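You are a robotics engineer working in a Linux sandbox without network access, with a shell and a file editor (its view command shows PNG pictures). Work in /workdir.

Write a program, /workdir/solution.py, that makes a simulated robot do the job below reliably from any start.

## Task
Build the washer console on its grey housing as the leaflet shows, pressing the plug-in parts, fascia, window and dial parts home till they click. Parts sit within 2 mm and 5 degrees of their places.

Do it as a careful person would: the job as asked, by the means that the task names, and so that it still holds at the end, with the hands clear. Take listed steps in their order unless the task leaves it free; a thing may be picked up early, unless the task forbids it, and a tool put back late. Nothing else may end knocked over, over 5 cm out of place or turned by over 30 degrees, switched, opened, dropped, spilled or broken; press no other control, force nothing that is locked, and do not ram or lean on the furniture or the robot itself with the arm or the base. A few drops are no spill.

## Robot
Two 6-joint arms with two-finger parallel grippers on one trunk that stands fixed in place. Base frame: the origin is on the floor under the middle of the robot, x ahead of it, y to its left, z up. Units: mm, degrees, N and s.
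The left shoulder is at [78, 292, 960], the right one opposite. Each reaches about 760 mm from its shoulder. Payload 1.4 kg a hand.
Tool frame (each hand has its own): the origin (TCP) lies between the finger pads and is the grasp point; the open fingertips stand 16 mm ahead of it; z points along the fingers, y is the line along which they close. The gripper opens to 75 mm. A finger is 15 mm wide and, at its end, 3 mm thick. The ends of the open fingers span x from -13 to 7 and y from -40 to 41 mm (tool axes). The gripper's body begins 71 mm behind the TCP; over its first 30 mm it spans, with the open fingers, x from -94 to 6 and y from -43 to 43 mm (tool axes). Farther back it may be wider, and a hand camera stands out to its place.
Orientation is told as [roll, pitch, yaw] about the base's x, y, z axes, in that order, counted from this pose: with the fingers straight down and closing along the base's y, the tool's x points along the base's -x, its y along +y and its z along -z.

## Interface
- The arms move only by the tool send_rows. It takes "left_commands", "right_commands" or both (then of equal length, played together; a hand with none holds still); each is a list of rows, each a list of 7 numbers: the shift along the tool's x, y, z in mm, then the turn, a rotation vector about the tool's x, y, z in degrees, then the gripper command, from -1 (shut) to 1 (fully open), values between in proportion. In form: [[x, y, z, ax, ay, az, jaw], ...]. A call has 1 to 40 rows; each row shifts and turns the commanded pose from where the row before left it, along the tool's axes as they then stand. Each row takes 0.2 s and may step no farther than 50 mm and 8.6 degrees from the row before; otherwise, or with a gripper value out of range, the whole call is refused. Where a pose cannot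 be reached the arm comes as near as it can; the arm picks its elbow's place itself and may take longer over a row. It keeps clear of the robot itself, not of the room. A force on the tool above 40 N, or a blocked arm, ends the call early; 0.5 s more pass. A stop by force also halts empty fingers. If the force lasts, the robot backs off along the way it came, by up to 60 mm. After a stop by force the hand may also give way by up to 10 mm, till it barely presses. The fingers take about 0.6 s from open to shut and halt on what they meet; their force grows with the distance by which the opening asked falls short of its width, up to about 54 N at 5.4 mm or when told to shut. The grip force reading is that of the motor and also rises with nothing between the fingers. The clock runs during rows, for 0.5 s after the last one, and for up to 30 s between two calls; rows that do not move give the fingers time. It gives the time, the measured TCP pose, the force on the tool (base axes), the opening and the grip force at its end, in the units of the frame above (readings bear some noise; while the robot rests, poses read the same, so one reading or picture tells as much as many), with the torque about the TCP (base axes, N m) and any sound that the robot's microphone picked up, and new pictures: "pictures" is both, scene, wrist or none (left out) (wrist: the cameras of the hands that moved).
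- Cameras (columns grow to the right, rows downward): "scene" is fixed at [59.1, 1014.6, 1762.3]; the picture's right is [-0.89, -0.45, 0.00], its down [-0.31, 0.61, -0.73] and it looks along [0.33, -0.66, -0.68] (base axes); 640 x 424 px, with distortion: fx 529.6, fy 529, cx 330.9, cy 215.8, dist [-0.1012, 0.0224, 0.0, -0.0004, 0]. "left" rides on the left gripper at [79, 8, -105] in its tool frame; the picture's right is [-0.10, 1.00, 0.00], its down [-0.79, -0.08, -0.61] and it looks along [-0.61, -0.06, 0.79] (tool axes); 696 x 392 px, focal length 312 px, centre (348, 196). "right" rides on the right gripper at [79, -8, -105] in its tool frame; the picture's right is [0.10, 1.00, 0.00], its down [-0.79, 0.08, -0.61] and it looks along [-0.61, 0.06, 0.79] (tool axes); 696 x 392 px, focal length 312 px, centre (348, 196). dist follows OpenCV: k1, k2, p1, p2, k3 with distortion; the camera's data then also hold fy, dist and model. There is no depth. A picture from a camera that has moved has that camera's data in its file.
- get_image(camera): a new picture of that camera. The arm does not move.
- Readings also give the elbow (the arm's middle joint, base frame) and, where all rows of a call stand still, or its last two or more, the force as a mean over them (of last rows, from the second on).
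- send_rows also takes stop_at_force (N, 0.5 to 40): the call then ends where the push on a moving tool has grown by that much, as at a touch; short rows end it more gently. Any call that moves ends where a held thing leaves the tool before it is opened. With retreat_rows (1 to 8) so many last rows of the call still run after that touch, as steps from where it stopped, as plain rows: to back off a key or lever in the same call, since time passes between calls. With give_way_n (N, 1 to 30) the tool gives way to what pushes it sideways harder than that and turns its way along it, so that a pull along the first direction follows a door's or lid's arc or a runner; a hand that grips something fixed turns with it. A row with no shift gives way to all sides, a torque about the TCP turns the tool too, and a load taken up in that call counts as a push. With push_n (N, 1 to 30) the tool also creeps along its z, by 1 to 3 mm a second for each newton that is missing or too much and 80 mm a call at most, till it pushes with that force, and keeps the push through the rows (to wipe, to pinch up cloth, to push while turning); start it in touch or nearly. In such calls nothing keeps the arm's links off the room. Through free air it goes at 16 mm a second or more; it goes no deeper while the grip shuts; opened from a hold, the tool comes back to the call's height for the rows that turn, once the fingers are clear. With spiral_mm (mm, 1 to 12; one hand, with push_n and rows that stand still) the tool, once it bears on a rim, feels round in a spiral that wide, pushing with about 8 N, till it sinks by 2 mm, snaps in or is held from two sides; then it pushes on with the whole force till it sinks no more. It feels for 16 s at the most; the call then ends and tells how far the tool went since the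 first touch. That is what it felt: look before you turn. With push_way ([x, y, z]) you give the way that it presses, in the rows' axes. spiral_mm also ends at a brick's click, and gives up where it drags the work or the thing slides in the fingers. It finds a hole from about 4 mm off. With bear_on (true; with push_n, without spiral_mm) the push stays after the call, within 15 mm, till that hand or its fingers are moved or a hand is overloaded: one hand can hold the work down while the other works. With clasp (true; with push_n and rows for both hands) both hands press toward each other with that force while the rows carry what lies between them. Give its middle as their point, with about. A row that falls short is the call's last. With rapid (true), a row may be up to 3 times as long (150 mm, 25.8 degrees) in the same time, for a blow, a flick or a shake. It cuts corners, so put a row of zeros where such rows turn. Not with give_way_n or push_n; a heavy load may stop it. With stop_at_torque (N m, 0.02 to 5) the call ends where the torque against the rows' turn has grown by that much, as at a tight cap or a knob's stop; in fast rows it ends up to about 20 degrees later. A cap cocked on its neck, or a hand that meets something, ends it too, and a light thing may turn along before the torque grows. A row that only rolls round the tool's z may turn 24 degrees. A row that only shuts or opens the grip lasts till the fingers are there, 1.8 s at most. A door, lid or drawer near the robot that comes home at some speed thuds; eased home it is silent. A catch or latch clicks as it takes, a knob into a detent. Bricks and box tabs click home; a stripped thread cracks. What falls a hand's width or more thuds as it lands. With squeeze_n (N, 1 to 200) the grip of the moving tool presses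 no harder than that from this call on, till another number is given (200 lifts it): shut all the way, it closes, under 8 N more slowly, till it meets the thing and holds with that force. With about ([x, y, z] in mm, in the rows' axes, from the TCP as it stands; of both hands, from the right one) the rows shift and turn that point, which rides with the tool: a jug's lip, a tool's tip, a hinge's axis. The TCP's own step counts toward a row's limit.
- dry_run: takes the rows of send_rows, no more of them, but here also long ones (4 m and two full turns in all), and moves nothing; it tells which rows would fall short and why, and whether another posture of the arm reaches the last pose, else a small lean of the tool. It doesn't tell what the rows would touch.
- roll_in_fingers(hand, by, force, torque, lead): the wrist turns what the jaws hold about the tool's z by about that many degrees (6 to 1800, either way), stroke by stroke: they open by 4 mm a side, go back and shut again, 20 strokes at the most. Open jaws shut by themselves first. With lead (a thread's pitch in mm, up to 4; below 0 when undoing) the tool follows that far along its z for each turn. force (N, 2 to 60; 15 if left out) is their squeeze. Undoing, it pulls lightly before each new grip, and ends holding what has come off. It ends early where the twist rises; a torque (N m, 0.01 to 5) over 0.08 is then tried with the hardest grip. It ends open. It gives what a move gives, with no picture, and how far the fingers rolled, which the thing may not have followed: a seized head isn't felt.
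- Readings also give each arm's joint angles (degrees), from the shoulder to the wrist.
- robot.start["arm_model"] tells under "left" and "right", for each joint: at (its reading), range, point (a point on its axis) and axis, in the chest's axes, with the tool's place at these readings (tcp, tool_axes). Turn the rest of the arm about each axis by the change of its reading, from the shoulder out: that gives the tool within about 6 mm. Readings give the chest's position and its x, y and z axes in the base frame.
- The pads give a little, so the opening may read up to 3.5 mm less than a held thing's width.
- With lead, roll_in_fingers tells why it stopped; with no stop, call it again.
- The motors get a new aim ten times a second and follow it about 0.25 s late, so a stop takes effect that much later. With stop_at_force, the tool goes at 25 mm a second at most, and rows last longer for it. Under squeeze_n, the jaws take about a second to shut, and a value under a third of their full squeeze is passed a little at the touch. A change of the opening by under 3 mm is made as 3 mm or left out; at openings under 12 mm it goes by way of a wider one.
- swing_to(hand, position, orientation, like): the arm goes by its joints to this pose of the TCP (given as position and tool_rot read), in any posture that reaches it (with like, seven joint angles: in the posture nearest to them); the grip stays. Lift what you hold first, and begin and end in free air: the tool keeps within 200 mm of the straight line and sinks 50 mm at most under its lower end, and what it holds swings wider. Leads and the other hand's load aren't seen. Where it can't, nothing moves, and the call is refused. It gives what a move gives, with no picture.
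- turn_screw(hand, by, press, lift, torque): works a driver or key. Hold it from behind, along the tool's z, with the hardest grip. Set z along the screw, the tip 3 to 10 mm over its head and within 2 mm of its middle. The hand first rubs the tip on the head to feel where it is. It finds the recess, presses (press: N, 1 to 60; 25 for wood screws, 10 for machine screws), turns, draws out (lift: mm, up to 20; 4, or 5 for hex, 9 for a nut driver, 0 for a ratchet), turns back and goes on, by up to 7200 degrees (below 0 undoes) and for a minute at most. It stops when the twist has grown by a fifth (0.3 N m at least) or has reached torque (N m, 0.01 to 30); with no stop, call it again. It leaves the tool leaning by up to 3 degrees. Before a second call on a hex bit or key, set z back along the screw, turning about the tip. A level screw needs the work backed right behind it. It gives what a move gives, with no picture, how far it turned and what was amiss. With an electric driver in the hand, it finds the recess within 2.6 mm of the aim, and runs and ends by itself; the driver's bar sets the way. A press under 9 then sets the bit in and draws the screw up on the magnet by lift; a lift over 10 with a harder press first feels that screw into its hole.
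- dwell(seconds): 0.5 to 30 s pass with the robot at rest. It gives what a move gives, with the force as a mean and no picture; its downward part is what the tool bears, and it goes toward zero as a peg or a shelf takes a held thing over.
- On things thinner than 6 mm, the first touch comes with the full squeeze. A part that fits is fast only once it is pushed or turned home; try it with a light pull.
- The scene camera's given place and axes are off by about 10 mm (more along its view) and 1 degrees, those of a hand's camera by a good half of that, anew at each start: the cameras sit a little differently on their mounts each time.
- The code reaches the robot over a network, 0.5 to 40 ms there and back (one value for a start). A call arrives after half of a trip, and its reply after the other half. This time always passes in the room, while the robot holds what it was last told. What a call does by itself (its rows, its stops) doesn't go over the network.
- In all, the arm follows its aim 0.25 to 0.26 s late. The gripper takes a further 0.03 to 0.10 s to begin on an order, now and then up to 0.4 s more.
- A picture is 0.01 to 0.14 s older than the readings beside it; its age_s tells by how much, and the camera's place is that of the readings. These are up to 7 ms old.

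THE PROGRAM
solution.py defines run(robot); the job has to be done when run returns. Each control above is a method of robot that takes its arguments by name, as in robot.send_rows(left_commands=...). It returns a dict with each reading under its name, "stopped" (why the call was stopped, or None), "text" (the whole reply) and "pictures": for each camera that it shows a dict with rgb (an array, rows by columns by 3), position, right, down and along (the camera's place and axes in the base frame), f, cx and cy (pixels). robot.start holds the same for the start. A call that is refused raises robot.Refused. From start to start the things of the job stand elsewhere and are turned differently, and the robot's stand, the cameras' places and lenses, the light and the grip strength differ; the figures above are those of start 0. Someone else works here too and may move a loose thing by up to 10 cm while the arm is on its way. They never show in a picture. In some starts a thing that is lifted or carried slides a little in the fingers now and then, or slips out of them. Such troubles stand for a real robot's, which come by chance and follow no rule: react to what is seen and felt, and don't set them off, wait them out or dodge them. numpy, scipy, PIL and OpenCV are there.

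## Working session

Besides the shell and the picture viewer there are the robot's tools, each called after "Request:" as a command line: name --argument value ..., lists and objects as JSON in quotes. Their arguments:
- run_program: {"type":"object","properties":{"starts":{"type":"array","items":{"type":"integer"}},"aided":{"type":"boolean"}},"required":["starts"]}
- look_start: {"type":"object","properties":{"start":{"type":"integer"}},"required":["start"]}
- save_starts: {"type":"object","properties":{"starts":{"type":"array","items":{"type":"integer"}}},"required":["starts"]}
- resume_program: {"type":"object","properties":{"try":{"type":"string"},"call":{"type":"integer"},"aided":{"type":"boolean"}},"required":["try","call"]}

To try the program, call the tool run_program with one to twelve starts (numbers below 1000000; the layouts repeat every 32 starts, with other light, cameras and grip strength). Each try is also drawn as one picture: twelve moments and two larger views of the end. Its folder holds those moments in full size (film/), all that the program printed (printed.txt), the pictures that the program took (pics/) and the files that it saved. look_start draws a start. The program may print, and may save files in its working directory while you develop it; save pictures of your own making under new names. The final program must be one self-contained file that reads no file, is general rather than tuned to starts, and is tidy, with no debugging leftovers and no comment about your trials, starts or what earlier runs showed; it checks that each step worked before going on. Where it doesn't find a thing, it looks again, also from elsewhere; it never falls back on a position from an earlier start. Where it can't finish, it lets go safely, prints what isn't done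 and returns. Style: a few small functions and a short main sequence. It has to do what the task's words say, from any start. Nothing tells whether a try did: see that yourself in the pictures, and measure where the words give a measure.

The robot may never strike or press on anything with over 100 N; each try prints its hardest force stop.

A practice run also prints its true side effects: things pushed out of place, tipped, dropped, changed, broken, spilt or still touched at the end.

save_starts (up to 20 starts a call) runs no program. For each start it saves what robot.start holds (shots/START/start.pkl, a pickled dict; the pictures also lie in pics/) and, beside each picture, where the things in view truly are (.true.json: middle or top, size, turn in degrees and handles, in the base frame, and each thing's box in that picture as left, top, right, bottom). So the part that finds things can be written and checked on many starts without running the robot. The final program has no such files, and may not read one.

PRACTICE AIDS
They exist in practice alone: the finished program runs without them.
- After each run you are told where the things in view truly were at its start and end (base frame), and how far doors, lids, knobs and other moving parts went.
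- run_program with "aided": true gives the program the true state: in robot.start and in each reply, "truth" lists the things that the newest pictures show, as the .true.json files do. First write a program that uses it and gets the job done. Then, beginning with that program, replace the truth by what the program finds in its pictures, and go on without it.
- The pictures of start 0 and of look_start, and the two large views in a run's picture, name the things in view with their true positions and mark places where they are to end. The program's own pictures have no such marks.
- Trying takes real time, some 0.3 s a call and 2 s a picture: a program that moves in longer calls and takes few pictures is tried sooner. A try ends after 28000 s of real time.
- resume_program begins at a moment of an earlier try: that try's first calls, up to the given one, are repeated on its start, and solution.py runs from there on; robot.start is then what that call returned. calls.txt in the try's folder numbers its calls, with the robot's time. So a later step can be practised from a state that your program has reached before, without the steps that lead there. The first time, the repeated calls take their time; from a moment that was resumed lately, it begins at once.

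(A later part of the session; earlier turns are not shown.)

```bash
cd /workdir; cat src/a_geom* src/b_solid* src/c_parts*
```

```text
"""Builds the washer console as its leaflet shows.

Every part has a small solid model. The hand cameras fit these models to the edges in their pictures,
which gives where the hand, what it holds and the work truly are. Units: mm, N and degrees.
"""
import collections
import contextlib
import functools
import itertools
import re

import cv2
import numpy as np
from scipy import ndimage
from scipy.spatial import ConvexHull
from scipy.spatial.transform import Rotation

TABLE = 740.0
UP = np.array([0.0, 0.0, 1.0])


class Trouble(Exception):
    """Something did not work, and may be tried again."""


class Lost(Exception):
    """The job can't be finished."""


# ---------------------------------------------------------------- poses (4 x 4 matrices)

def shift(x=0.0, y=0.0, z=0.0):
    T = np.eye(4)
    T[:3, 3] = x, y, z
    return T


def turn(axis, degrees):
    """A turn, or an array of turns, about the x, y or z axis (0, 1, 2)."""
    c, s = np.cos(np.radians(degrees)), np.sin(np.radians(degrees))
    i, j = (axis + 1) % 3, (axis + 2) % 3
    T = np.zeros(np.shape(c) + (4, 4)) + np.eye(4)
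    T[..., i, i], T[..., i, j], T[..., j, i], T[..., j, j] = c, -s, s, c
    return T


def twist(v):
    """The pose given by a shift and a rotation vector."""
    T = shift(*v[:3])
    T[:3, :3] = cv2.Rodrigues(np.radians(np.asarray(v[3:], float)))[0]
    return T


def untwist(T):
    return np.r_[T[:3, 3], Rotation.from_matrix(T[:3, :3]).as_rotvec(degrees=True)]


def raised(T, by):
    return shift(z=by) @ T


def inv(T):
    out = np.eye(4)
    out[:3, :3] = T[:3, :3].T
    out[:3, 3] = -T[:3, :3].T @ T[:3, 3]
    return out


def apply(T, points):
    return np.asarray(points, float) @ T[:3, :3].T + T[:3, 3]


def length(v):
    return np.sqrt(np.sum(np.square(v), axis=-1))


def unit(v):
    return v / np.maximum(length(v), 1e-9)[..., None]


def heading(v):
    return np.degrees(np.arctan2(v[1], v[0]))


def angle(a, b):
    return np.degrees(np.arccos(np.clip(np.dot(a, b), -1, 1)))


def wrap(degrees):
    return (degrees + 180) % 360 - 180


# ---------------------------------------------------------------- solid models

class Solid:
    """A convex solid, less its holes. `disc` (x, y, radius) makes it an upright cylinder."""

    def __init__(self, corners, planes, lines, colour, holes=(), disc=None):
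        self.corners, self.planes = np.array(corners, float), np.array(planes, float)
        self.lines, self.colour, self.holes, self.disc = lines, np.array(colour, float), holes, disc
        self.middle = (self.corners.min(0) + self.corners.max(0)) / 2
        self.radius = length(self.corners - self.middle).max()
        self.rims, self.clear = self._rims(), SEE_THROUGH.get(colour, 0)

    def _rims(self):
        """Points on the sharp edges, with the edges' directions."""
        out = [np.zeros((0, 6))] + [line_points(a, b) for a, b in self.lines]
        if self.disc:
            x, y, r = self.disc
            a = np.linspace(0, 2 * np.pi, int(8 + 2 * round(r)), endpoint=False)
            c, s, o = np.cos(a), np.sin(a), 0 * a
            out += [np.c_[x + r * c, y + r * s, o + z, -s, c, o] for z in self.corners[[0, -1], 2]]
        return np.vstack(out)

    def edges(self, eye):
        """The edge points as seen from `eye`, with those of the holes."""
        out = [self.rims] + [hole.edges(eye) for hole in self.holes]
        if self.disc:
            x, y, r = self.disc
            far = np.hypot(eye[0] - x, eye[1] - y)
            for side in (-1, 1) if far > r else ():
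                a = np.arctan2(eye[1] - y, eye[0] - x) + side * np.arccos(r / far)
                out.append(line_points(*[(x + r * np.cos(a), y + r * np.sin(a), z) for z in self.corners[[0, -1], 2]]))
        return np.vstack(out)

    def span(self, eye, rays):
        """Where the rays enter and leave the solid, and its normals there."""
        rate = rays @ self.planes[:, :3].T
        rate[np.abs(rate) < 1e-9] = 1e-9
        t = (self.planes[:, 3] - self.planes[:, :3] @ eye) / rate
        near, far = np.where(rate < 0, t, -1e9), np.where(rate > 0, t, 1e9)
        t0, t1 = near.max(1), far.min(1)
        n0, n1 = self.planes[near.argmax(1), :3], self.planes[far.argmin(1), :3]
        if self.disc:
            off, flat = eye[:2] - self.disc[:2], rays[:, :2]
            a, b = np.sum(flat * flat, 1) + 1e-12, flat @ off
            square = b * b - a * (off @ off - self.disc[2] ** 2)
            root = np.sqrt(np.maximum(square, 0))
            for t, n, sign in ((t0, n0, -1), (t1, n1, 1)):
                side = (sign * root - b) / a
                on = sign * side < sign * t
                t[on] = side[on]
                n[on] = np.c_[(off + flat[on] * side[on, None]) / self.disc[2], np.zeros(on.sum())]
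            t1[square <= 0] = -1e9
        return t0, t1, n0, n1

    def hit(self, eye, rays):
        """Distance to the surface along each ray (inf for a miss), its normal, and whether it is in a hole."""
        t, leave, normal, _ = self.span(eye, rays)
        inner = np.zeros(len(rays), bool)
        for hole in self.holes:
            h0, h1, _, wall = hole.span(eye, rays)
            through = (h0 <= t + 1e-3) & (h1 > t)
            t[through], normal[through] = h1[through], -wall[through]
            inner |= through
        return np.where((t < leave - 1e-3) & (t > 0), t, np.inf), normal, inner

    def distance(self, points, faces=slice(None)):
        """About how far the points lie outside the solid."""
        d = (points @ self.planes[faces, :3].T - self.planes[faces, 3]).max(1, initial=-1e9)
        if self.disc:
            d = np.maximum(d, length(points[:, :2] - self.disc[:2]) - self.disc[2])
        for hole in self.holes:
            level = np.abs(points[:, 2] - hole.middle[2]) < np.ptp(hole.corners[:, 2]) / 2 + 1
            d = np.where(level, np.maximum(d, -hole.distance(points, hole.planes[:, 2] == 0)), d)
        return d

    def moved(self, by):
        return Solid(self.corners + by, np.c_[self.planes[:, :3], self.planes[:, 3] + self.planes[:, :3] @ by],
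                     [(a + by, b + by) for a, b in self.lines], tuple(self.colour), [hole.moved(by) for hole in self.holes],
                     self.disc and (*(self.disc[:2] + by[:2]), self.disc[2]))


def line_points(a, b):
    a, b = np.array(a, float), np.array(b, float)
    size = round(length(b - a) / 4) * 4 + 1
    count = int(max(2, size / np.clip(size / 8, 2, 6)))
    part = (np.arange(count)[:, None] + 0.5) / count
    return np.c_[a + part * (b - a), np.tile(unit(b - a), (count, 1))]


def box(x, y, long, wide, z0, z1, colour=(0, 0, 0), holes=()):
    low, high = np.array([x - long / 2, y - wide / 2, z0]), np.array([x + long / 2, y + wide / 2, z1])
    corners = [np.where(pick, high, low) for pick in itertools.product((0, 1), repeat=3)]
    lines = [(corners[i], corners[i + bit]) for bit in (1, 2, 4) for i in range(8) if not i & bit]
    return Solid(corners, np.r_[np.c_[np.eye(3), high], np.c_[-np.eye(3), -low]], lines, colour, holes)


def disc(x, y, across, z0, z1, colour=(0, 0, 0), holes=()):
    r, around = across / 2, np.linspace(0, 2 * np.pi, 12, endpoint=False)
    corners = [(x + r * np.cos(a), y + r * np.sin(a), z) for z in (z0, z1) for a in around]
    return Solid(corners, [(0, 0, 1, z1), (0, 0, -1, -z0)], [], colour, holes, (x, y, r))


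def hull(corners, lines, colour):
    planes = np.unique(ConvexHull(corners).equations.round(4), axis=0) * [1, 1, 1, -1]
    return Solid(corners, planes, [(corners[i], corners[j]) for i, j in lines], colour)


def skin(solids, spacing):
    """Points on the boxes around the solids."""
    points = []
    for solid in solids:
        low, high = solid.corners.min(0), solid.corners.max(0)
        lines = [np.linspace(a, b, int((b - a) / spacing) + 2) for a, b in zip(low, high)]
        grid = np.stack(np.meshgrid(*lines), -1).reshape(-1, 3)
        points.append(grid[((grid == low) | (grid == high)).any(1)])
    return np.vstack(points)


class Body:
    """Solids at a pose."""

    def __init__(self, solids, pose):
        self.solids, self.pose = solids, pose

    def corners(self):
        return apply(self.pose, np.vstack([solid.corners for solid in self.solids]))

    def distance(self, points):
        local = apply(inv(self.pose), points)
        return np.min([solid.distance(local) for solid in self.solids], axis=0)


def cast(bodies, eye, rays):
    """For each unit ray: how far it goes, the colour that it should meet, and which body (-1: the table)."""
    depth = np.where(rays[:, 2] < -1e-3, (TABLE - 1 - eye[2]) / np.minimum(rays[:, 2], -1e-3), 1e5)
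    colour, which = np.tile(BLUE_TOP, (len(rays), 1)), np.full(len(rays), -1)
    for number, body in sorted(enumerate(bodies), key=lambda pair: pair[1].solids[0].clear):
        R, behind = body.pose[:3, :3], depth.copy() if body.solids[0].clear else depth
        local_eye, local = R.T @ (eye - body.pose[:3, 3]), rays @ R
        for solid in body.solids:
            to = solid.middle - local_eye
            near = np.flatnonzero(to @ to - (local @ to) ** 2 < solid.radius ** 2)
            if len(near):
                t, normal, inner = solid.hit(local_eye, local[near])
                first = t < behind[near]
                up, near = (normal[first] @ R[2]).clip(-0.2)[:, None], near[first]
                light = (SIDE_LIGHT + (1 - SIDE_LIGHT) * up) * np.where(inner[first], 0.75, 1)[:, None]
                colour[near] += (solid.colour * light - colour[near]) * (1 - solid.clear)
                depth[near], which[near] = t[first], number
    return depth, colour, which


# ---------------------------------------------------------------- the things of the job
# Each is modelled as it stands when built in: x toward the dial, y away from the keys, z up from its foot.

BLUE_TOP, SIDE_LIGHT = np.array([103.0, 120, 139]), np.array([0.42, 0.445, 0.47])
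BLACK, DARK, GREY, WHITE = (45, 46, 46), (61, 63, 63), (134, 139, 140), (222, 226, 227)
PAPER, CREAM, CHROME, SMOKED, HAZY = (230, 226, 208), (214, 212, 193), (175, 177, 175), (62, 78, 78), (60, 62, 66)
BRASS, PINK, GREEN, PURPLE = (160, 138, 75), (200, 159, 161), (58, 105, 72), (78, 69, 102)
ORANGE, YELLOW, TEAL, NAVY, SLATE = (198, 112, 57), (203, 182, 66), (94, 182, 178), (60, 83, 133), (86, 90, 92)
MIRROR = tuple(0.9 * BLUE_TOP / SIDE_LIGHT)
SEE_THROUGH = {SMOKED: 0.25, HAZY: 0.72}
KEY_COLOURS = {"red": (177, 64, 62), "blue": (60, 101, 168), "grey": (141, 146, 150), "green": (68, 152, 86)}
KEYS = [(-63.5 + 21 * (i - 2.5), -11.5) for i in range(6)]
ROUND = 24


class Kind:
    """A kind of thing.

    turns: in how many ways it can be turned about z and look the same
    rests: the tilts, about x and then y, in which it can lie, the likeliest first
    grips: where the pads go (x, y, z), the width there, the closing line's heading and the fingers' depth
    entry: how far above its place it first meets what takes it
    loose: how far above its place it may be let go
    """

    def __init__(self, solids, colour, turns=1, rests=((0, 0),), grips=(), entry=0, loose=0, rough=False, lifts=(0,), vague=1):
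        self.solids, self.colour, self.turns, self.grips = solids, np.array(colour, float), turns, grips
        self.entry, self.loose, self.rough, self.lifts, self.vague = entry, loose, rough, lifts, vague
        corners = np.vstack([solid.corners for solid in solids])
        self.middle = (corners.min(0) + corners.max(0)) / 2
        self.radius, self.height = length(corners - self.middle).max(), corners[:, 2].max()
        self.large = self.radius > 60
        self.level = 0 if rough else solids[0].corners[:, 2].max() if self.large else 5
        self.bulk = np.prod(np.sort(np.ptp(corners, axis=0))[1:]) * (0.8 if turns == ROUND else 1)
        self.skin, points = skin(solids[:1], 40), skin(solids, 1 + self.radius / 15)
        self.surface = points[Body(solids, np.eye(4)).distance(points) < 0.3]
        self.foot = corners[corners[:, 2] < 0.1]
        self.foot_size = np.ptp(self.foot[:, :2], axis=0).min() / 2
        tilts = [turn(1, y) @ turn(0, x) @ shift(*-self.middle) for x, y in rests]
        self.rests = [shift(z=-apply(tilt, corners)[:, 2].min()) @ tilt for tilt in tilts]


def socket(x, y, outside, inside, top):
    shape = box if len(outside) == 2 else disc
    return shape(x, y, *outside, 1.6, top, BLACK, [shape(x, y, *inside, 1.6, top)])


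def tube(outside, inside, z0, z1, colour):
    return disc(0, 0, outside, z0, z1, colour, [disc(0, 0, inside, z0, z1)])


def board_solids():
    return ([box(0, 0, 281, 47, 0, 1.6, GREEN, [disc(79, 16, 5.4, 0, 1.6)])]
            + [disc(x, y, 8.7, 1.6, 3.4, DARK) for x, y in KEYS]
            + [disc(x, -11.5, 4.2, 1.6, 16.2, CREAM) for x in (-131.5, 4.5)]
            + [socket(x, 12.2, (17, 11.7), (12, 6.5), 6.8) for x in (-118, -84)]
            + [socket(-52, 12.2, (18, 10), (13.2, 4.3), 6.8), socket(-25, 12.2, (13,), (6.9,), 6.8),
               socket(46, 6, (31, 10), (27.5, 4.3), 13.6), socket(110, 0, (24.7,), (11.8,), 6.6),
               box(5, 12.4, 21.5, 18, 1.6, 21, NAVY), box(5, 12.4, 13.6, 18.3, 1.6, 21.2, (195, 160, 75))])


def housing_solids():
    return ([box(0, 0, 294, 60, 0, 3.3, GREY), box(0, 0, 288.3, 54.3, 3.3, 11, GREY, [box(0, 0, 282, 48, 3.3, 11)]),
             disc(79, 16, 4.7, 3.3, 16, KEY_COLOURS["red"])]
            + [box(x, 0, 4.1, 48, 3.3, 8, GREY) for x in (-135, -85, -35, 20, 60, 110, 135)])


def fascia_solids():
    holes = [disc(x, y, 15.1, 29, 32.2) for x, y in KEYS]
    holes += [disc(110, 0, 31.4, 29, 32.2), box(46, 0, 51.6, 27.7, 29, 32.2), box(0, 0, 289, 55, 0, 29.01)]
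    return [box(0, 0, 294.3, 60.2, 0, 32.2, WHITE, holes)]


def frame_solids():
    holes = [disc(x + 63.5, 0, 14.4, 0, 11.5) for x, _ in KEYS] + [disc(x, 0, 5, 0, 11.5) for x in (-68, 68)]
    return [box(0, 0, 147.2, 22.3, 0, 11.5, CREAM, holes)]


def display_solids():
    loops = [(x, y) for x in (-11.3, 1.8, 13.2) for y in (-3.7, 3.7)]
    return ([box(0, 0, 50, 23.6, 6, 15.5, (200, 200, 195)), box(0, 0, 50.01, 23.61, 15.3, 15.6, BLACK), box(0, 6, 26, 3.6, 0, 6, BRASS),
             disc(-20.5, 6, 5, 15.6, 15.7, KEY_COLOURS["red"])]
            + [box(x, y, 8.6, 9.4, 15.6, 15.7, (170, 178, 172), [box(x, y, 4.8, 5.6, 15.65, 15.7)]) for x, y in loops])


def plug_in(long, wide, plug, colour):
    solids = [box(0, 0, long, wide, 5.4, 19.3, colour), box(0, 0, *plug, 0, 5.4, BRASS)]
    grips = [(0, 0, 14.5, long, 0, 4), (0, 0, 13, long, 0, 2), (0, 0, 15.5, wide, 90, 4)]
    return Kind(solids, colour, 2, ((90, 0), (0, 0), (0, 90), (180, 0)), grips, entry=5.3)


def key(colour):
    return Kind([disc(0, 0, 13.5, 0, 28.4, colour)], colour, ROUND, ((0, 0), (90, 0)), [(0, 0, 24, 14, 0, 4), (0, 0, 22, 14, 0, 2)], 10, 3)


def wedge(wide, deep, high, colour):
    corners = [(x, y, z) for x in (-wide / 2, wide / 2) for y, z in ((0, 0), (deep / 2, high), (deep, 0))]
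    return hull(corners, [(0, 3), (0, 1), (3, 4), (1, 4), (1, 2), (4, 5), (2, 5)], colour)


KINDS = {
    "housing": Kind(housing_solids(), GREY),
    "board": Kind(board_solids(), GREEN, grips=[(5, 12.4, 15, 21.5, 0, 7), (5, 12.4, 15, 18, 90, 7)], entry=11, lifts=(0, 12)),
    "key frame": Kind(frame_solids(), CREAM, 2, ((0, 0), (90, 0)), [(0, 0, 8, 22, 90, 4)], 15),
    "relay": plug_in(18.7, 14.3, (11.3, 4.6), ORANGE),
    "capacitor": plug_in(17.8, 10.3, (12.2, 2.8), YELLOW),
    "buzzer": Kind([disc(0, 0, 13.8, 5.5, 15.3, SLATE), disc(0, 0, 6.6, 0, 5.5, BRASS)], SLATE, ROUND,
                   ((0, 0), (90, 0), (180, 0)), [(0, 0, 11.5, 14, 0, 4), (0, 0, 11.5, 14, 0, 2)], 5.3),
    "display": Kind(display_solids(), BLACK, 1, ((22, 0), (-55, 0), (90, 0), (-90, 0), (180, 0)),
                    [(0, 0, 12, 50, 0, 4), (0, 0, 12, 50, 0, 2), (0, 0, 12, 24, 90, 4), (0, 0, 12, 24, 90, 2)], 6, vague=1.5),
    "rotor": Kind([disc(0, 0, across, z0, z1, PURPLE) for across, z0, z1 in
                   ((25, 5.5, 16.3), (11, 0, 5.5), (13.7, 16.3, 33), (9, 33, 42.4))], PURPLE, ROUND,
                  ((107, 0), (0, 0), (38, 0)), [(0, 0, 27, 14, 0, 5), (0, 0, 27, 14, 0, 2), (0, 0, 12, 25, 0, 4)], 5.3),
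    "light ring": Kind([tube(41, 25.6, 0, 21.6, TEAL)], TEAL, ROUND, ((0, 0), (90, 0)),
                       [(0, 0, 16, 41, 0, 6)], 17),
    "fascia": Kind(fascia_solids(), WHITE, grips=[(0, 0, 21, 60, 90, 9), (84, 0, 30.6, 26, 0, 5)], entry=8.5),
    "window": Kind([box(0, 0, 57.8, 33.2, 3.6, 8.3, HAZY), box(0, 0, 52.3, 27.6, 0, 3.6, SMOKED)], DARK, 2,
                   grips=[(0, 0, 6, 34, 90, 2), (0, 0, 6, 58, 0, 2)], entry=4, loose=2, vague=2),
    "bezel": Kind([tube(44, 24.2, 5.3, 9.3, MIRROR), tube(44.01, 24.2, 9.3, 9.5, CHROME), tube(30, 24.2, 0, 5.3, MIRROR)],
                  CHROME, ROUND, grips=[(0, 0, 7.5, 45, 0, 2)], entry=5.3, loose=2, vague=1.3),
    "knob": Kind([disc(0, 0, 33.6, 0, 18, WHITE, [disc(0, 0, 22.4, 13.3, 18)])], WHITE, ROUND,
                 ((0, 0), (90, 0), (180, 0)), [(0, 0, 12, 34, 0, 5)], 10),
    "cap": Kind([disc(0, 0, 29, 3.8, 8.3, NAVY), disc(0, 0, 21, 0, 3.8, NAVY)], NAVY, ROUND,
                grips=[(0, 0, 6, 29, 0, 2)], entry=4, loose=2.5),
    **{name + " key": key(colour) for name, colour in KEY_COLOURS.items()},
    "plug tray": Kind([box(0, 0, 150, 104, 0, 12.2, PINK, [
        box(-50, -30, 12.2, 7.1, 4, 12.2), box(0, -30, 12.2, 7.1, 4, 12.2), box(50, -30, 13.3, 5.1, 4, 12.2),
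        box(-30, 31, 27.5, 5.5, 4, 12.2), disc(50, 25, 8, 4, 12.2)])], PINK),
    "dial tray": Kind([box(0, 0, 156, 116, 0, 12.2, PINK, [
        disc(-40, 30, 32.8, 4, 12.2), disc(-40, -33, 13.1, 4, 12.2), disc(40, -33, 22.8, 4, 12.2),
        box(37, 31, 52, 28, 10, 12.2)])], PINK),
    "board rest": Kind([box(0, 0, 169, 12, 0, 4, DARK)] + [box(x, 0, 11.6, 35.4, 0, 11.4, DARK) for x in (-90, 90)], DARK, 2),
    "leaflet": Kind([wedge(421, 294, 263, PAPER)], PAPER, 2, rough=True),
    "bin": Kind([box(0, 0, 230, 142, 0, 130, DARK)], BLACK, 2, rough=True, vague=2.2),
}

# The leaflet's steps: the part, what takes it, its place there, and where it is pressed till it clicks.
STEPS = [
    ("board", "housing", (0, 0, 8), None),
    ("key frame", "board", (-63.5, -11.5, 1.6), None),
    ("relay", "board", (-118, 12.2, 1.5), (0, 0)),
    ("relay", "board", (-84, 12.2, 1.5), (0, 0)),
    ("capacitor", "board", (-52, 12.2, 1.5), (0, 0)),
    ("buzzer", "board", (-25, 12.2, 1.5), (0, 0)),
    ("display", "board", (46, 0, 8.6), (0, 6)),
    ("rotor", "board", (110, 0, 1.5), (0, 0)),
    ("light ring", "board", (110, 0, 1.6), None),
    *[(colour + " key", "board", (x, y, 3.6), None)
      for colour, (x, y) in zip(("red", "blue", "grey", "grey", "grey", "green"), KEYS)],
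    ("fascia", "housing", (0, 0, 3.3), (0, 0)),
    ("window", "fascia", (46, 0, 28.6), (0, 0)),
    ("bezel", "fascia", (110, 0, 27), (0, 0)),
    ("knob", "rotor", (0, 0, 33.5), (0, 0)),
    ("cap", "knob", (0, 0, 14), (0, 0)),
]


class Thing(Body):
    """A thing on the table or in a hand. `host` is what it has been built onto."""

    def __init__(self, name, pose, kind=None):
        self.name, self.kind, self.host = name, kind or KINDS[name], None
        super().__init__(self.kind.solids, pose)

    def middle(self):
        return apply(self.pose, self.kind.middle)


# ---------------------------------------------------------------- the gripper, in the tool's frame

FINGER = np.array([(16, -4, 2.9), (-10.7, -26, 7.6), (-53, -54, 25)])  # along it: z, rear edge's x, thickness
PALM = [box(-43.5, 0, 101, 90, -110, -53, BLACK), box(-44, 0, 70, 70, -200, -110, BLACK),
        box(83, 0, 24, 44, -134, -108, BLACK), box(40, 0, 70, 36, -150, -120, BLACK)]


def finger_solids(width):
    solids = []
    for side, piece in itertools.product((-1, 1), (0, 1)):
        corners = [(x, side * (width / 2 + y), z) for z, rear, thick in FINGER[piece:piece + 2]
                   for x, y in ((6, 0), (6, thick), (rear, thick / 2), (rear, 0))]
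        solids.append(hull(corners, [(1, 5), (3, 7), (0, 4)] + [(0, 1), (0, 3)] * (piece == 0), (60, 60, 60)))
    return solids


def finger_points(width, levels, spacing):
    points = []
    for z in levels:
        rear, thick = (np.interp(-z, -FINGER[:, 0], FINGER[:, i]) for i in (1, 2))
        points += [(x, side * (width / 2 + y), z) for side in (-1, 1)
                   for x in np.linspace(rear, 6, int((6 - rear) / spacing) + 2)
                   for y in np.linspace(0, thick, int(thick / spacing / 1.5) + 2)]
    return np.array(points)


@functools.cache
def hand_points(width):
    """Close points on the fingers' ends, and sparse ones on the rest of the hand."""
    return (finger_points(width, np.arange(16, -15, -3), 3),
            np.vstack([finger_points(width, np.linspace(-20, -53, 4), 12), skin(PALM[::2], 16), skin(PALM[1::2], 25)]))
```

```bash
cd /workdir; cat src/d_view* src/e_arm*
```

```text
# ---------------------------------------------------------------- pictures and edge fitting

OPPONENT = np.array([[1 / 3, 1 / 3, 1 / 3], [1.2, -1.2, 0], [-0.7, -0.7, 1.4]], np.float32)
HUE = np.array([[-1, 0, 1], [-0.5, 1, -0.5], [1 / 3, 1 / 3, 1 / 3]], np.float32)


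def hue(rgb):
    """How much bluer, greener and brighter a colour is than the table, as logarithms."""
    return np.log((np.asarray(rgb, np.float32) + 8) / (BLUE_TOP + 8).astype(np.float32)) @ HUE.T


def unlike(hues, rgb, vague=1):
    """From 0 where the hues may be those of this colour in some light, to 1."""
    wanted = hue(rgb)
    vivid = np.minimum(length(wanted[..., :2]), length((wanted - hue(GREY))[..., :2]))
    room = np.float32([0.055, 0.03, 0.5]) + vivid[..., None] * np.float32([0.28, 0.18, 0])
    return np.minimum(length((hues - wanted) / room) / (3 * vague), 1) ** 2


class View:
    """A picture, with its colours scaled so that the table has its usual blue, and the camera's pose."""

    def __init__(self, picture, pose=None):
        self.focal = np.array([picture["f"], picture.get("fy", picture["f"])])
        self.centre = np.array([picture["cx"], picture["cy"]])
        self.pose = told_pose(picture) if pose is None else pose
        rgb = np.asarray(picture["rgb"], np.float32)
        if "dist" in picture:
            K = np.array([[self.focal[0], 0, self.centre[0]], [0, self.focal[1], self.centre[1]], [0, 0, 1]])
            rgb = cv2.undistort(rgb, K, np.array(picture["dist"], float))
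        self.rgb = cv2.GaussianBlur(rgb * (BLUE_TOP / table_colour(rgb)).astype(np.float32), (0, 0), 0.6)
        self.tones, self.hues = self.rgb @ OPPONENT.T, hue(self.rgb)
        self.size = np.array(rgb.shape[1::-1])
        self.riders = []

    def project(self, points):
        local = apply(inv(self.pose), points)
        return local[..., :2] / np.maximum(local[..., 2:], 1) * self.focal + self.centre

    def rays(self, pixels):
        flat = (np.asarray(pixels, float) - self.centre) / self.focal
        return unit(np.c_[flat, np.ones(len(flat))]) @ self.pose[:3, :3].T

    def on_level(self, pixels, z):
        rays = self.rays(pixels)
        return self.pose[:3, 3] + rays * ((z - self.pose[2, 3]) / np.minimum(rays[:, 2:], -1e-3))

    def shows(self, pixels, margin=3):
        return np.all((pixels >= margin) & (pixels <= self.size - 1 - margin), axis=-1)

    def carried(self):
        """The fingers and what they hold, which ride with the camera."""
        return [Body(rider.solids, self.pose @ rider.pose) for rider in self.riders]


def told_pose(picture):
    T = shift(*picture["position"])
    T[:3, :3] = Rotation.from_matrix(np.c_[picture["right"], picture["down"], picture["along"]]).as_matrix()
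    return T


def table_colour(rgb):
    """The colour of the well lit parts of the blue table top."""
    small = cv2.resize(rgb, None, fx=0.2, fy=0.2, interpolation=cv2.INTER_AREA).reshape(-1, 3) + 1
    hue = np.log(small[:, [0, 2]] / small[:, 1:2])
    usual = np.log(BLUE_TOP[[0, 2]] / BLUE_TOP[1])
    near = np.ones(len(small), bool)
    for width in (0.19, 0.13, 0.09, 0.07):
        close = (length(hue - usual) < width) & (hue[:, 1] - hue[:, 0] > 0.17) & (small[:, 1] > 50)
        if close.sum() > 30:
            near, usual = close, np.median(hue[close], axis=0)
    return np.exp([usual[0], 0, usual[1]]) * np.percentile(small[near, 1], 60)


def sample(image, pixels):
    count = pixels.size // 2
    rows = np.resize(pixels.astype(np.float32), (count // 256 + 1, 256, 2))
    found = cv2.remap(image, rows, None, cv2.INTER_LINEAR, borderMode=cv2.BORDER_REPLICATE)
    return found.reshape(-1, *image.shape[2:])[:count].reshape(pixels.shape[:-1] + image.shape[2:])


class Outline:
    """The edges of a body that a view should show, and the step in colour expected across each."""

    def __init__(self, view, body, others=(), riders=True):
        self.view, self.body = view, body
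        eye = view.pose[:3, 3]
        edges = np.vstack([solid.edges(apply(inv(body.pose), eye)) for solid in body.solids])
        self.local, self.along = edges[:, :3], edges[:, 3:]
        ahead = (apply(body.pose, self.local) - eye) @ view.pose[:3, 2] > 30
        self.keep(ahead & view.shows(self.pixels()[0], 5))
        pixels, normal = self.pixels()
        bodies = [body, *others] + (view.carried() if riders else [])
        rays = view.rays(np.vstack([pixels + k * normal for k in (-0.7, 0.7, -3.5, 3.5)]))
        depth, colour, which = (a.reshape(4, len(pixels), *a.shape[1:]) for a in cast(bodies, eye, rays))
        gap = depth - length(apply(body.pose, self.local) - eye)
        own = (which[:2] == 0) & (np.abs(gap[:2]) < 6)
        covered = ((which > 0) & (gap < -6)).any(0) | (gap[:2] < -6).all(0) | (gap[:2] < -12).any(0)
        self.step = (colour[1] - colour[0]) @ OPPONENT.T
        self.keep(own.any(0) & ~covered & (length(self.step) > 12))

    def keep(self, which):
        for name in ("local", "along", "step"):
            if hasattr(self, name):
                setattr(self, name, getattr(self, name)[which])

    def pixels(self):
        """Where the edges lie in the picture, and their normals there."""
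        at = self.view.project(apply(self.body.pose, self.local))
        way = unit(self.view.project(apply(self.body.pose, self.local + 0.1 * self.along)) - at)
        return at, way[:, ::-1] * [1, -1]

    def profiles(self, reach):
        """Offsets along the normals; at each, the colour gradient as expected, and how like the edge it is."""
        at, normal = self.pixels()
        offsets = np.arange(-2 * reach - 2, 2 * reach + 3) / 2
        line = at[:, None] + offsets[:, None] * normal[:, None]
        side = (normal[:, ::-1] * [1, -1])[:, None]
        tones = sum(sample(self.view.tones, line + k * side) for k in (-1, 0, 1)) / 3
        change = tones[:, 4:] - tones[:, :-4]
        rise = np.einsum("nsc,nc->ns", change, unit(self.step))
        like = np.clip(rise / (length(change) + 2), 0, 1) * np.tanh(rise.clip(0) / (0.2 * length(self.step)[:, None] + 4))
        return offsets[2:-2], rise, like

    def measure(self, reach):
        """Finds each edge within `reach` pixels; keeps its line in the picture and a weight."""
        at, self.normal = self.pixels()
        self.weight, self.level = np.zeros(len(at)), np.zeros(len(at))
        if len(at):
            offsets, rise, like = self.profiles(reach + 1)
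            peak = (rise[:, 1:-1] >= rise[:, :-2]) & (rise[:, 1:-1] > rise[:, 2:])
            strong = np.sqrt(rise.clip(0) / np.maximum(rise.max(1, keepdims=True), 1))
            merit = (like * strong * np.exp(-0.5 * (offsets / (reach + 1)) ** 2))[:, 1:-1] * peak
            rows, best = np.arange(len(at)), merit.argmax(1) + 1
            a, b, c = (rise[rows, best + k] for k in (-1, 0, 1))
            found = offsets[best] + 0.25 * np.clip((a - c) / np.minimum(a - 2 * b + c, -1e-6), -1, 1)
            self.level = np.sum(at * self.normal, 1) + found
            self.weight = like[rows, best] ** 2 * (merit.max(1) > 0.1)

    def misses(self):
        """How far, in pixels, each edge lies from where it was found, and the gradient of that in space."""
        points = apply(self.body.pose, self.local)
        local = apply(inv(self.view.pose), points)
        scaled = self.normal * self.view.focal / local[:, 2:]
        gradient = np.c_[scaled, -np.sum(scaled * local[:, :2], 1) / local[:, 2]] @ self.view.pose[:3, :3].T
        return np.sum(self.view.project(points) * self.normal, 1) - self.level, points, gradient

    def support(self):
        """The share of the expected edges that the picture shows at their places."""
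        if not len(self.local):
            return 0.0
        self.measure(2)
        return float(np.mean(np.sqrt(self.weight) * np.exp(-0.5 * (self.misses()[0] / 0.9) ** 2)))


class Free:
    """Lets views or bodies move together in a fit, by about `sigma` along and about the axes of `frame`."""

    def __init__(self, owners, sigma, frame):
        self.owners, self.sigma, self.frame = owners, np.maximum(sigma, 1e-3), twist(untwist(frame))
        self.value = np.zeros(6)

    def nudge(self, step):
        self.value = self.value + step
        move = self.frame @ twist(step) @ inv(self.frame)
        for owner in self.owners:
            owner.pose = move @ owner.pose

    def motions(self):
        """How each owner shifts and turns about the base's axes for a unit step of each value."""
        R, M = self.frame[:3, :3], np.zeros((6, 6))
        M[:3, :3], M[3:, 3:], M[:3, 3:] = R, R, np.radians(np.cross(self.frame[:3, 3], R.T).T)
        return {owner: M for owner in self.owners}


def fit(outlines, frees, reaches=(6, 4, 3, 2, 2), noise=0.7):
    """Moves what is free till the outlines lie on the edges of their pictures. Gives the covariance."""
    prior = np.concatenate([free.sigma for free in frees]) ** -2.0
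    ends = np.cumsum([0] + [len(free.sigma) for free in frees])
    for reach in reaches:
        motion = collections.defaultdict(lambda: np.zeros((6, len(prior))))
        for free, first, last in zip(frees, ends, ends[1:]):
            for owner, M in free.motions().items():
                motion[owner][:, first:last] = M
        for outline in outlines:
            outline.measure(reach)
        for scale in (reach, reach / 2, reach / 4):
            H, g = np.diag(prior), prior * np.concatenate([free.value for free in frees])
            for outline in outlines:
                miss, points, gradient = outline.misses()
                J, M = np.c_[gradient, np.radians(np.cross(points, gradient))], motion[outline.body] - motion[outline.view]
                weight = outline.weight / (1 + (miss / scale) ** 2) ** 2 / (noise * max(1, scale)) ** 2
                H += M.T @ (J.T @ (J * weight[:, None])) @ M
                g += M.T @ (J.T @ (weight * miss))
            for free, step in zip(frees, np.split(np.linalg.solve(H, -g), ends[1:-1])):
                free.nudge(step)
    return np.linalg.inv(H)


def best_shift(outlines, reach, stride=1):
    """The shift in pixels at which the outlines of one view meet the most edges, and the share that they meet."""
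    at, normal = (np.vstack(a) for a in zip(*[outline.pixels() for outline in outlines]))
    step = np.vstack([outline.step for outline in outlines])
    if len(at) < 5:
        return np.zeros(2), 0.0
    few = slice(None, None, 1 + len(at) // 300)
    at, normal, step, tones = at[few], normal[few], step[few], outlines[0].view.tones
    span = np.arange(-reach, reach + 1, stride)
    shifts = np.stack(np.meshgrid(span, span), -1).reshape(-1, 2)
    grid, across = at[:, None] + shifts, (0.8 + 0.4 * stride) * normal[:, None]
    change = sample(tones, grid + across) - sample(tones, grid - across)
    rise = np.einsum("nsc,nc->ns", change, unit(step).astype(np.float32)).clip(0)
    score = np.mean(rise / (length(change) + 2) * np.tanh(rise / (0.3 * length(step)[:, None] + 4)), axis=0)
    best = np.argmax(score * (1 - 0.1 * (length(shifts) / reach) ** 2))
    return shifts[best].astype(float), float(score[best])


# ---------------------------------------------------------------- the arms

LOW, HIGH = np.array([-148, -88, 2, -88, 2, -118]), np.array([173, 118, 175, 88, 178, 118])
STRAIGHT = np.degrees(np.arctan2(60, 245))  # what the elbow reads when the arm is stretched out
DOWN = np.diag([-1.0, 1, -1, 1])
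WRIST_TO_TCP = np.array([44, 0, 166.3])
NARROW = -0.8  # the jaw command with which the fingers hide least
PLAY = 0.11  # degrees, in the first joint
STIFFNESS = np.array([80, 80, 80, 10, 10, 10])  # N m per radian
SAG = np.array([1.46, 2.8, 2.3, 10])  # degrees per metre of lever
SHAKE = np.array([0.6, 1, -1, 1.2, 1.2, 1.2])


def links(sign, q):
    """The frames of shoulder, elbow, wrist, hand and tool. `sign` is 1 for the left arm, -1 for the right."""
    q = np.moveaxis(q, -1, 0)
    shoulder = shift(60, 300 * sign, 960) @ turn(2, -sign * q[0]) @ shift(20) @ turn(1, q[1])
    elbow = shoulder @ shift(z=264) @ turn(1, q[2] - 90)
    wrist = elbow @ shift(245, 0, 60) @ turn(1, q[3] - 90)
    hand = wrist @ shift(z=-74) @ turn(0, sign * (q[4] - 90)) @ turn(2, sign * q[5])
    return np.array([shoulder, elbow, wrist, hand, hand @ DOWN @ shift(*WRIST_TO_TCP)])


def joints(sign, poses):
    """The joint angles for tool poses. Where these are too far, the elbow comes out more than straight."""
    R = poses[..., :3, :3]
    x, y, z = np.moveaxis(poses[..., :3, 3] - R @ WRIST_TO_TCP - [60, 300 * sign, 960], -1, 0)
    way = np.arctan2(y, x)
    c, s, M = np.cos(way)[..., None], np.sin(way)[..., None], R * [-1, 1, -1]
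    ahead, across = c * M[..., 0, :] + s * M[..., 1, :], c * M[..., 1, :] - s * M[..., 0, :]
    pitch = np.arctan2(ahead[..., 2], M[..., 2, 2])
    out, up = np.hypot(x, y) - 20 + 74 * np.sin(pitch), z + 74 * np.cos(pitch)
    forearm = np.hypot(245, 60)
    far = np.clip(np.hypot(out, up), 30, 263.999 + forearm)
    shoulder = np.arctan2(out, up) - np.arccos((264 ** 2 + far ** 2 - forearm ** 2) / (2 * 264 * far))
    elbow = np.arccos((far ** 2 - 264 ** 2 - forearm ** 2) / (2 * 264 * forearm)) + np.radians(STRAIGHT + far - np.hypot(out, up))
    return np.degrees(np.stack([-sign * way, shoulder, elbow, pitch - shoulder - elbow + np.pi,
                                np.pi / 2 - sign * np.arcsin(across[..., 2].clip(-1, 1)),
                                sign * np.arctan2(across[..., 0], across[..., 1])], -1))


def usual_mount(sign):
    """The camera's pose in the tool's frame."""
    right, down = np.array([-0.0975 * sign, 0.9952, 0.001]), np.array([-0.7872, -0.077 * sign, -0.6118])
    T = shift(79, 8 * sign, -105)
    T[:3, :3] = Rotation.from_matrix(np.c_[right, down, np.cross(right, down)]).as_matrix()
    return T


def between(a, b, step, degrees):
    """Poses on the straight way from a to b, no farther apart than `step` and `degrees`."""
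    way = untwist(inv(a) @ b)
    count = int(np.ceil(max(length(way[:3]) / step, length(way[3:]) / degrees, 1e-9)))
    return [a @ twist(way * (i + 1) / count) for i in range(count)]


class Arm:
    """One arm. Its methods take and give true poses: `flaws` turns them into the poses that the robot reads.

    The flaws are the six joints' offsets, more sag in the wrist, and the shift and pitch of the arm's foot.
    `drift` is what the pictures add to them near the place where the hand works.
    """

    def __init__(self, robot, side):
        self.robot, self.side, self.sign = robot, side, 1 if side == "left" else -1
        self.flaws, self.play, self.q, self.mount = np.zeros(11), 0.0, None, usual_mount(self.sign)
        self.held, self.in_hand, self.gripped = None, None, 0  # the load, its pose in the tool's frame and its width
        self.view, self.clicks, self.drift = None, 0, np.eye(4)
        self.setbacks = []  # tool poses at which something went wrong, and how much to shun each
        self.read(robot.start)
        self.aim, self.jaw = self.told, 1.0

    def read(self, reply):
        self.reply, self.width = reply, reply[self.side + "_grip_width"]
        self.force = np.array(reply[self.side + "_contact_force"])
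        self.told = shift(*reply[self.side + "_position"])
        self.told[:3, :3] = Rotation.from_euler("xyz", reply[self.side + "_tool_rot"], degrees=True).as_matrix()
        self.told = self.told @ DOWN
        before, self.q = self.q, joints(self.sign, self.told)
        if before is not None:
            self.play = np.clip(self.play + before[0] - self.q[0], -PLAY, PLAY)
        if self.held:
            self.held.pose = self.tool() @ self.in_hand

    def bend(self, q):
        """By how much the true joint angles differ from their readings."""
        frames = links(self.sign, q)[:, :3]
        axes = [frames[0, :, 1]] * 3 + [self.sign * frames[2, :, 0]]
        lever = np.sum(np.cross(UP, frames[3:, :, 3].mean(0) - frames[:4, :, 3]) * axes, 1) / 1000
        return self.flaws[:6] + np.r_[0, -0.3 * np.eye(4)[1] + (SAG + self.flaws[6] * np.eye(4)[2]) * lever, 0]

    def stand(self):
        """How the whole arm is displaced. The readings hide most of what the wrist's offsets do to the TCP."""
        pitch, roll, spin = self.flaws[3:6]
        hidden = [1.7 + 4.25 * pitch, self.sign * (0.5 - 1.1 * roll + 0.55 * spin), 0.4 - 0.55 * pitch]
        foot = shift(60, 300 * self.sign, 960)
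        return foot @ shift(*(hidden + self.flaws[7:10])) @ turn(1, self.flaws[10] - 0.9) @ inv(foot)

    def tool_at(self, q, play):
        return self.stand() @ links(self.sign, q + self.bend(q) + [play, 0, 0, 0, 0, 0])[-1]

    def tool(self):
        return self.drift @ self.tool_at(self.q, self.play)

    def as_told(self, pose):
        q = joints(self.sign, inv(self.drift @ self.stand()) @ pose)
        if q[2] < STRAIGHT:
            raise Trouble("a pose is out of reach")
        return links(self.sign, q - self.bend(q - self.bend(q)))[-1]

    def rows(self, poses):
        return [[*map(float, untwist(inv(a) @ b)), self.jaw] for a, b in itertools.pairwise([self.aim, *poses])]

    def send(self, aims, step=40, **options):
        """Moves through poses as the robot reads them."""
        poses = [pose for a, b in itertools.pairwise([self.aim, *aims]) for pose in between(a, b, step, 8)]
        for some in (poses[first:first + 40] for first in range(0, len(poses), 40)):
            self.read(self.robot.send_rows(**{self.side + "_commands": self.rows(some)}, **options))
            self.clicks += any(sound in str(self.reply.get("heard")) for sound in ("click", "snap"))
            short = re.search(r"out of reach.*?row (\d+)", self.reply["text"])
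            self.aim = self.told if self.reply["stopped"] else some[int(short[1]) - 1 if short else -1]
            if self.reply["stopped"] or short:
                raise Trouble(self.reply["stopped"] or "a pose is out of reach")
            if self.has_lost_load():
                raise Trouble(f"the {self.held.name} has slipped out")

    def has_lost_load(self):
        return self.held and self.width < 0.7 * self.gripped - 1

    def can_follow(self, poses):
        rows = self.rows([self.as_told(pose) for pose in poses[::-1 - len(poses) // 40][::-1]])
        return "short" not in self.robot.dry_run(**{self.side + "_commands": rows})["text"]

    def move(self, poses, step=40, **options):
        self.send([self.as_told(pose) for pose in poses], step, **options)

    def glide(self, poses):
        """Moves fast, but starts, turns and stops softly, so that the arm does not swing."""
        aims = [aim for a, b in itertools.pairwise([self.aim, *map(self.as_told, poses)]) for aim in between(a, b, 38, 7.6)]
        for some in np.array_split(np.array(aims), 1 + len(aims) // 36):
            angles = joints(self.sign, np.array([self.aim] * 2 + [*some] + [some[-1]] * 2))
            smooth = ndimage.convolve1d(angles, np.array([1, 2, 3, 2, 1]) / 9, axis=0, mode="nearest")
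            self.send([links(self.sign, q)[-1] for q in smooth], step=45)

    def grip(self, width, **options):
        self.jaw = float(np.clip(width / 37.5 - 1, -1, 1))
        self.send([self.aim] * 2, **options)

    def shake(self, poses, sizes):
        """Moves through the poses with a small shake, which frees the joints from their friction."""
        angles = joints(self.sign, np.array([self.as_told(pose) for pose in poses]))
        shaken = [links(self.sign, q + SHAKE * size * (-1) ** i)[-1] for i, (q, size) in enumerate(zip(angles, sizes))]
        self.send(shaken, step=30)
        self.play = 0.0
        self.read(self.reply)

    def ease(self, pose, size=0.8, last=0.1):
        """Goes straight to a pose near by, with a fading shake."""
        way = between(self.tool(), pose, 2, 1) + [pose] * 6
        self.shake(way, [*np.linspace(size, last, len(way) - 1), 0])

    def settle(self, pose, within=0.8, size=0.9, tries=3):
        """Comes to rest at a pose in free air, and learns how far from its aim the arm rests there."""
        for _ in range(tries):
            self.ease(pose, size)
            self.aim = self.aim @ twist(0.7 * untwist(inv(self.aim) @ self.told))
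            if length((self.tool() - pose)[:3, 3] * [1, 1, 0.6]) < within:
                break

    def pressing(self, pose, point, force):
        """What to ask for, so that the soft arm at `pose` presses down on `point` with `force`.

        Where a plumb push would bend the arm too far, the push slants a little away from the shoulder.
        """
        q, local = joints(self.sign, self.as_told(pose)), apply(inv(pose), point)
        at = np.array([apply(links(self.sign, q + d)[-1], local) for d in np.eye(7, 6) * 0.1])
        lever, outward = (at[:6] - at[6]) / np.radians(100), turn(2, -self.sign * q[0])[:3, 0]
        for slant in np.linspace(0, 0.3, 7):
            aim = links(self.sign, q + np.degrees(force * lever @ (slant * outward - UP) / STIFFNESS))[-1]
            if length((aim - pose)[:3, 3]) < 95:
                break
        return aim

    def press(self, pose, point, forces=(8, 14, 19, 24, 28, 31)):
        """Presses harder and harder till something clicks, and lets up. Gives whether it clicked."""
        clicks = self.clicks
        with contextlib.suppress(Trouble):
            for force in forces:
                if self.clicks == clicks:
                    self.send([self.pressing(pose, point, force)], step=7)
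        self.move([pose], step=20)
        return self.clicks > clicks

    def look(self, fresh=True):
        """Takes a picture once the arm is at rest, or the one that came with the last reading."""
        if fresh:
            self.send([self.aim], pictures="wrist")
        view = View(self.reply["pictures"][self.side])
        view.arm, view.q, view.play, view.width = self, self.q, self.play, self.width
        self.view = view
        self.place(view)
        return view

    def place(self, view):
        """Works out where the camera was for one of its views."""
        view.pose = self.drift @ self.tool_at(view.q, view.play) @ self.mount
        view.riders = [Body(finger_solids(view.width) + PALM[:1], inv(self.mount))]

    def hand(self):
        return Body(finger_solids(self.width) + PALM, self.tool())

    def balls(self, pose):
        """Centres and radii of balls that cover the arm and its load, with the tool at `pose`."""
        shoulder, elbow, wrist, hand, _ = links(self.sign, joints(self.sign, inv(self.stand()) @ pose))[:, :3, 3]
        centres = np.vstack([np.linspace(shoulder, elbow, 4), np.linspace(elbow, wrist, 6), [hand],
                             apply(pose, [(-44, 0, -85), (-20, 0, -30), (0, 0, 5), (83, 0, -120), (30, 0, -135)])])
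        radii = [55] * 4 + [50] * 6 + [50, 75, 35 + self.width / 3, 14 + self.width / 2, 30, 35]
        load = apply(pose @ self.in_hand, skin(self.held.solids[:1], 60)) if self.held else np.zeros((0, 3))
        return np.vstack([centres, load]), np.r_[radii, np.full(len(load), 25)]

    def gap(self, pose, other, other_pose=None):
        """How far the arm, with its tool at `pose`, stays from the other one."""
        (mine, r), (theirs, s) = self.balls(pose), other.balls(other.tool() if other_pose is None else other_pose)
        return np.min(length(mine[:, None] - theirs) - r[:, None] - s)
```

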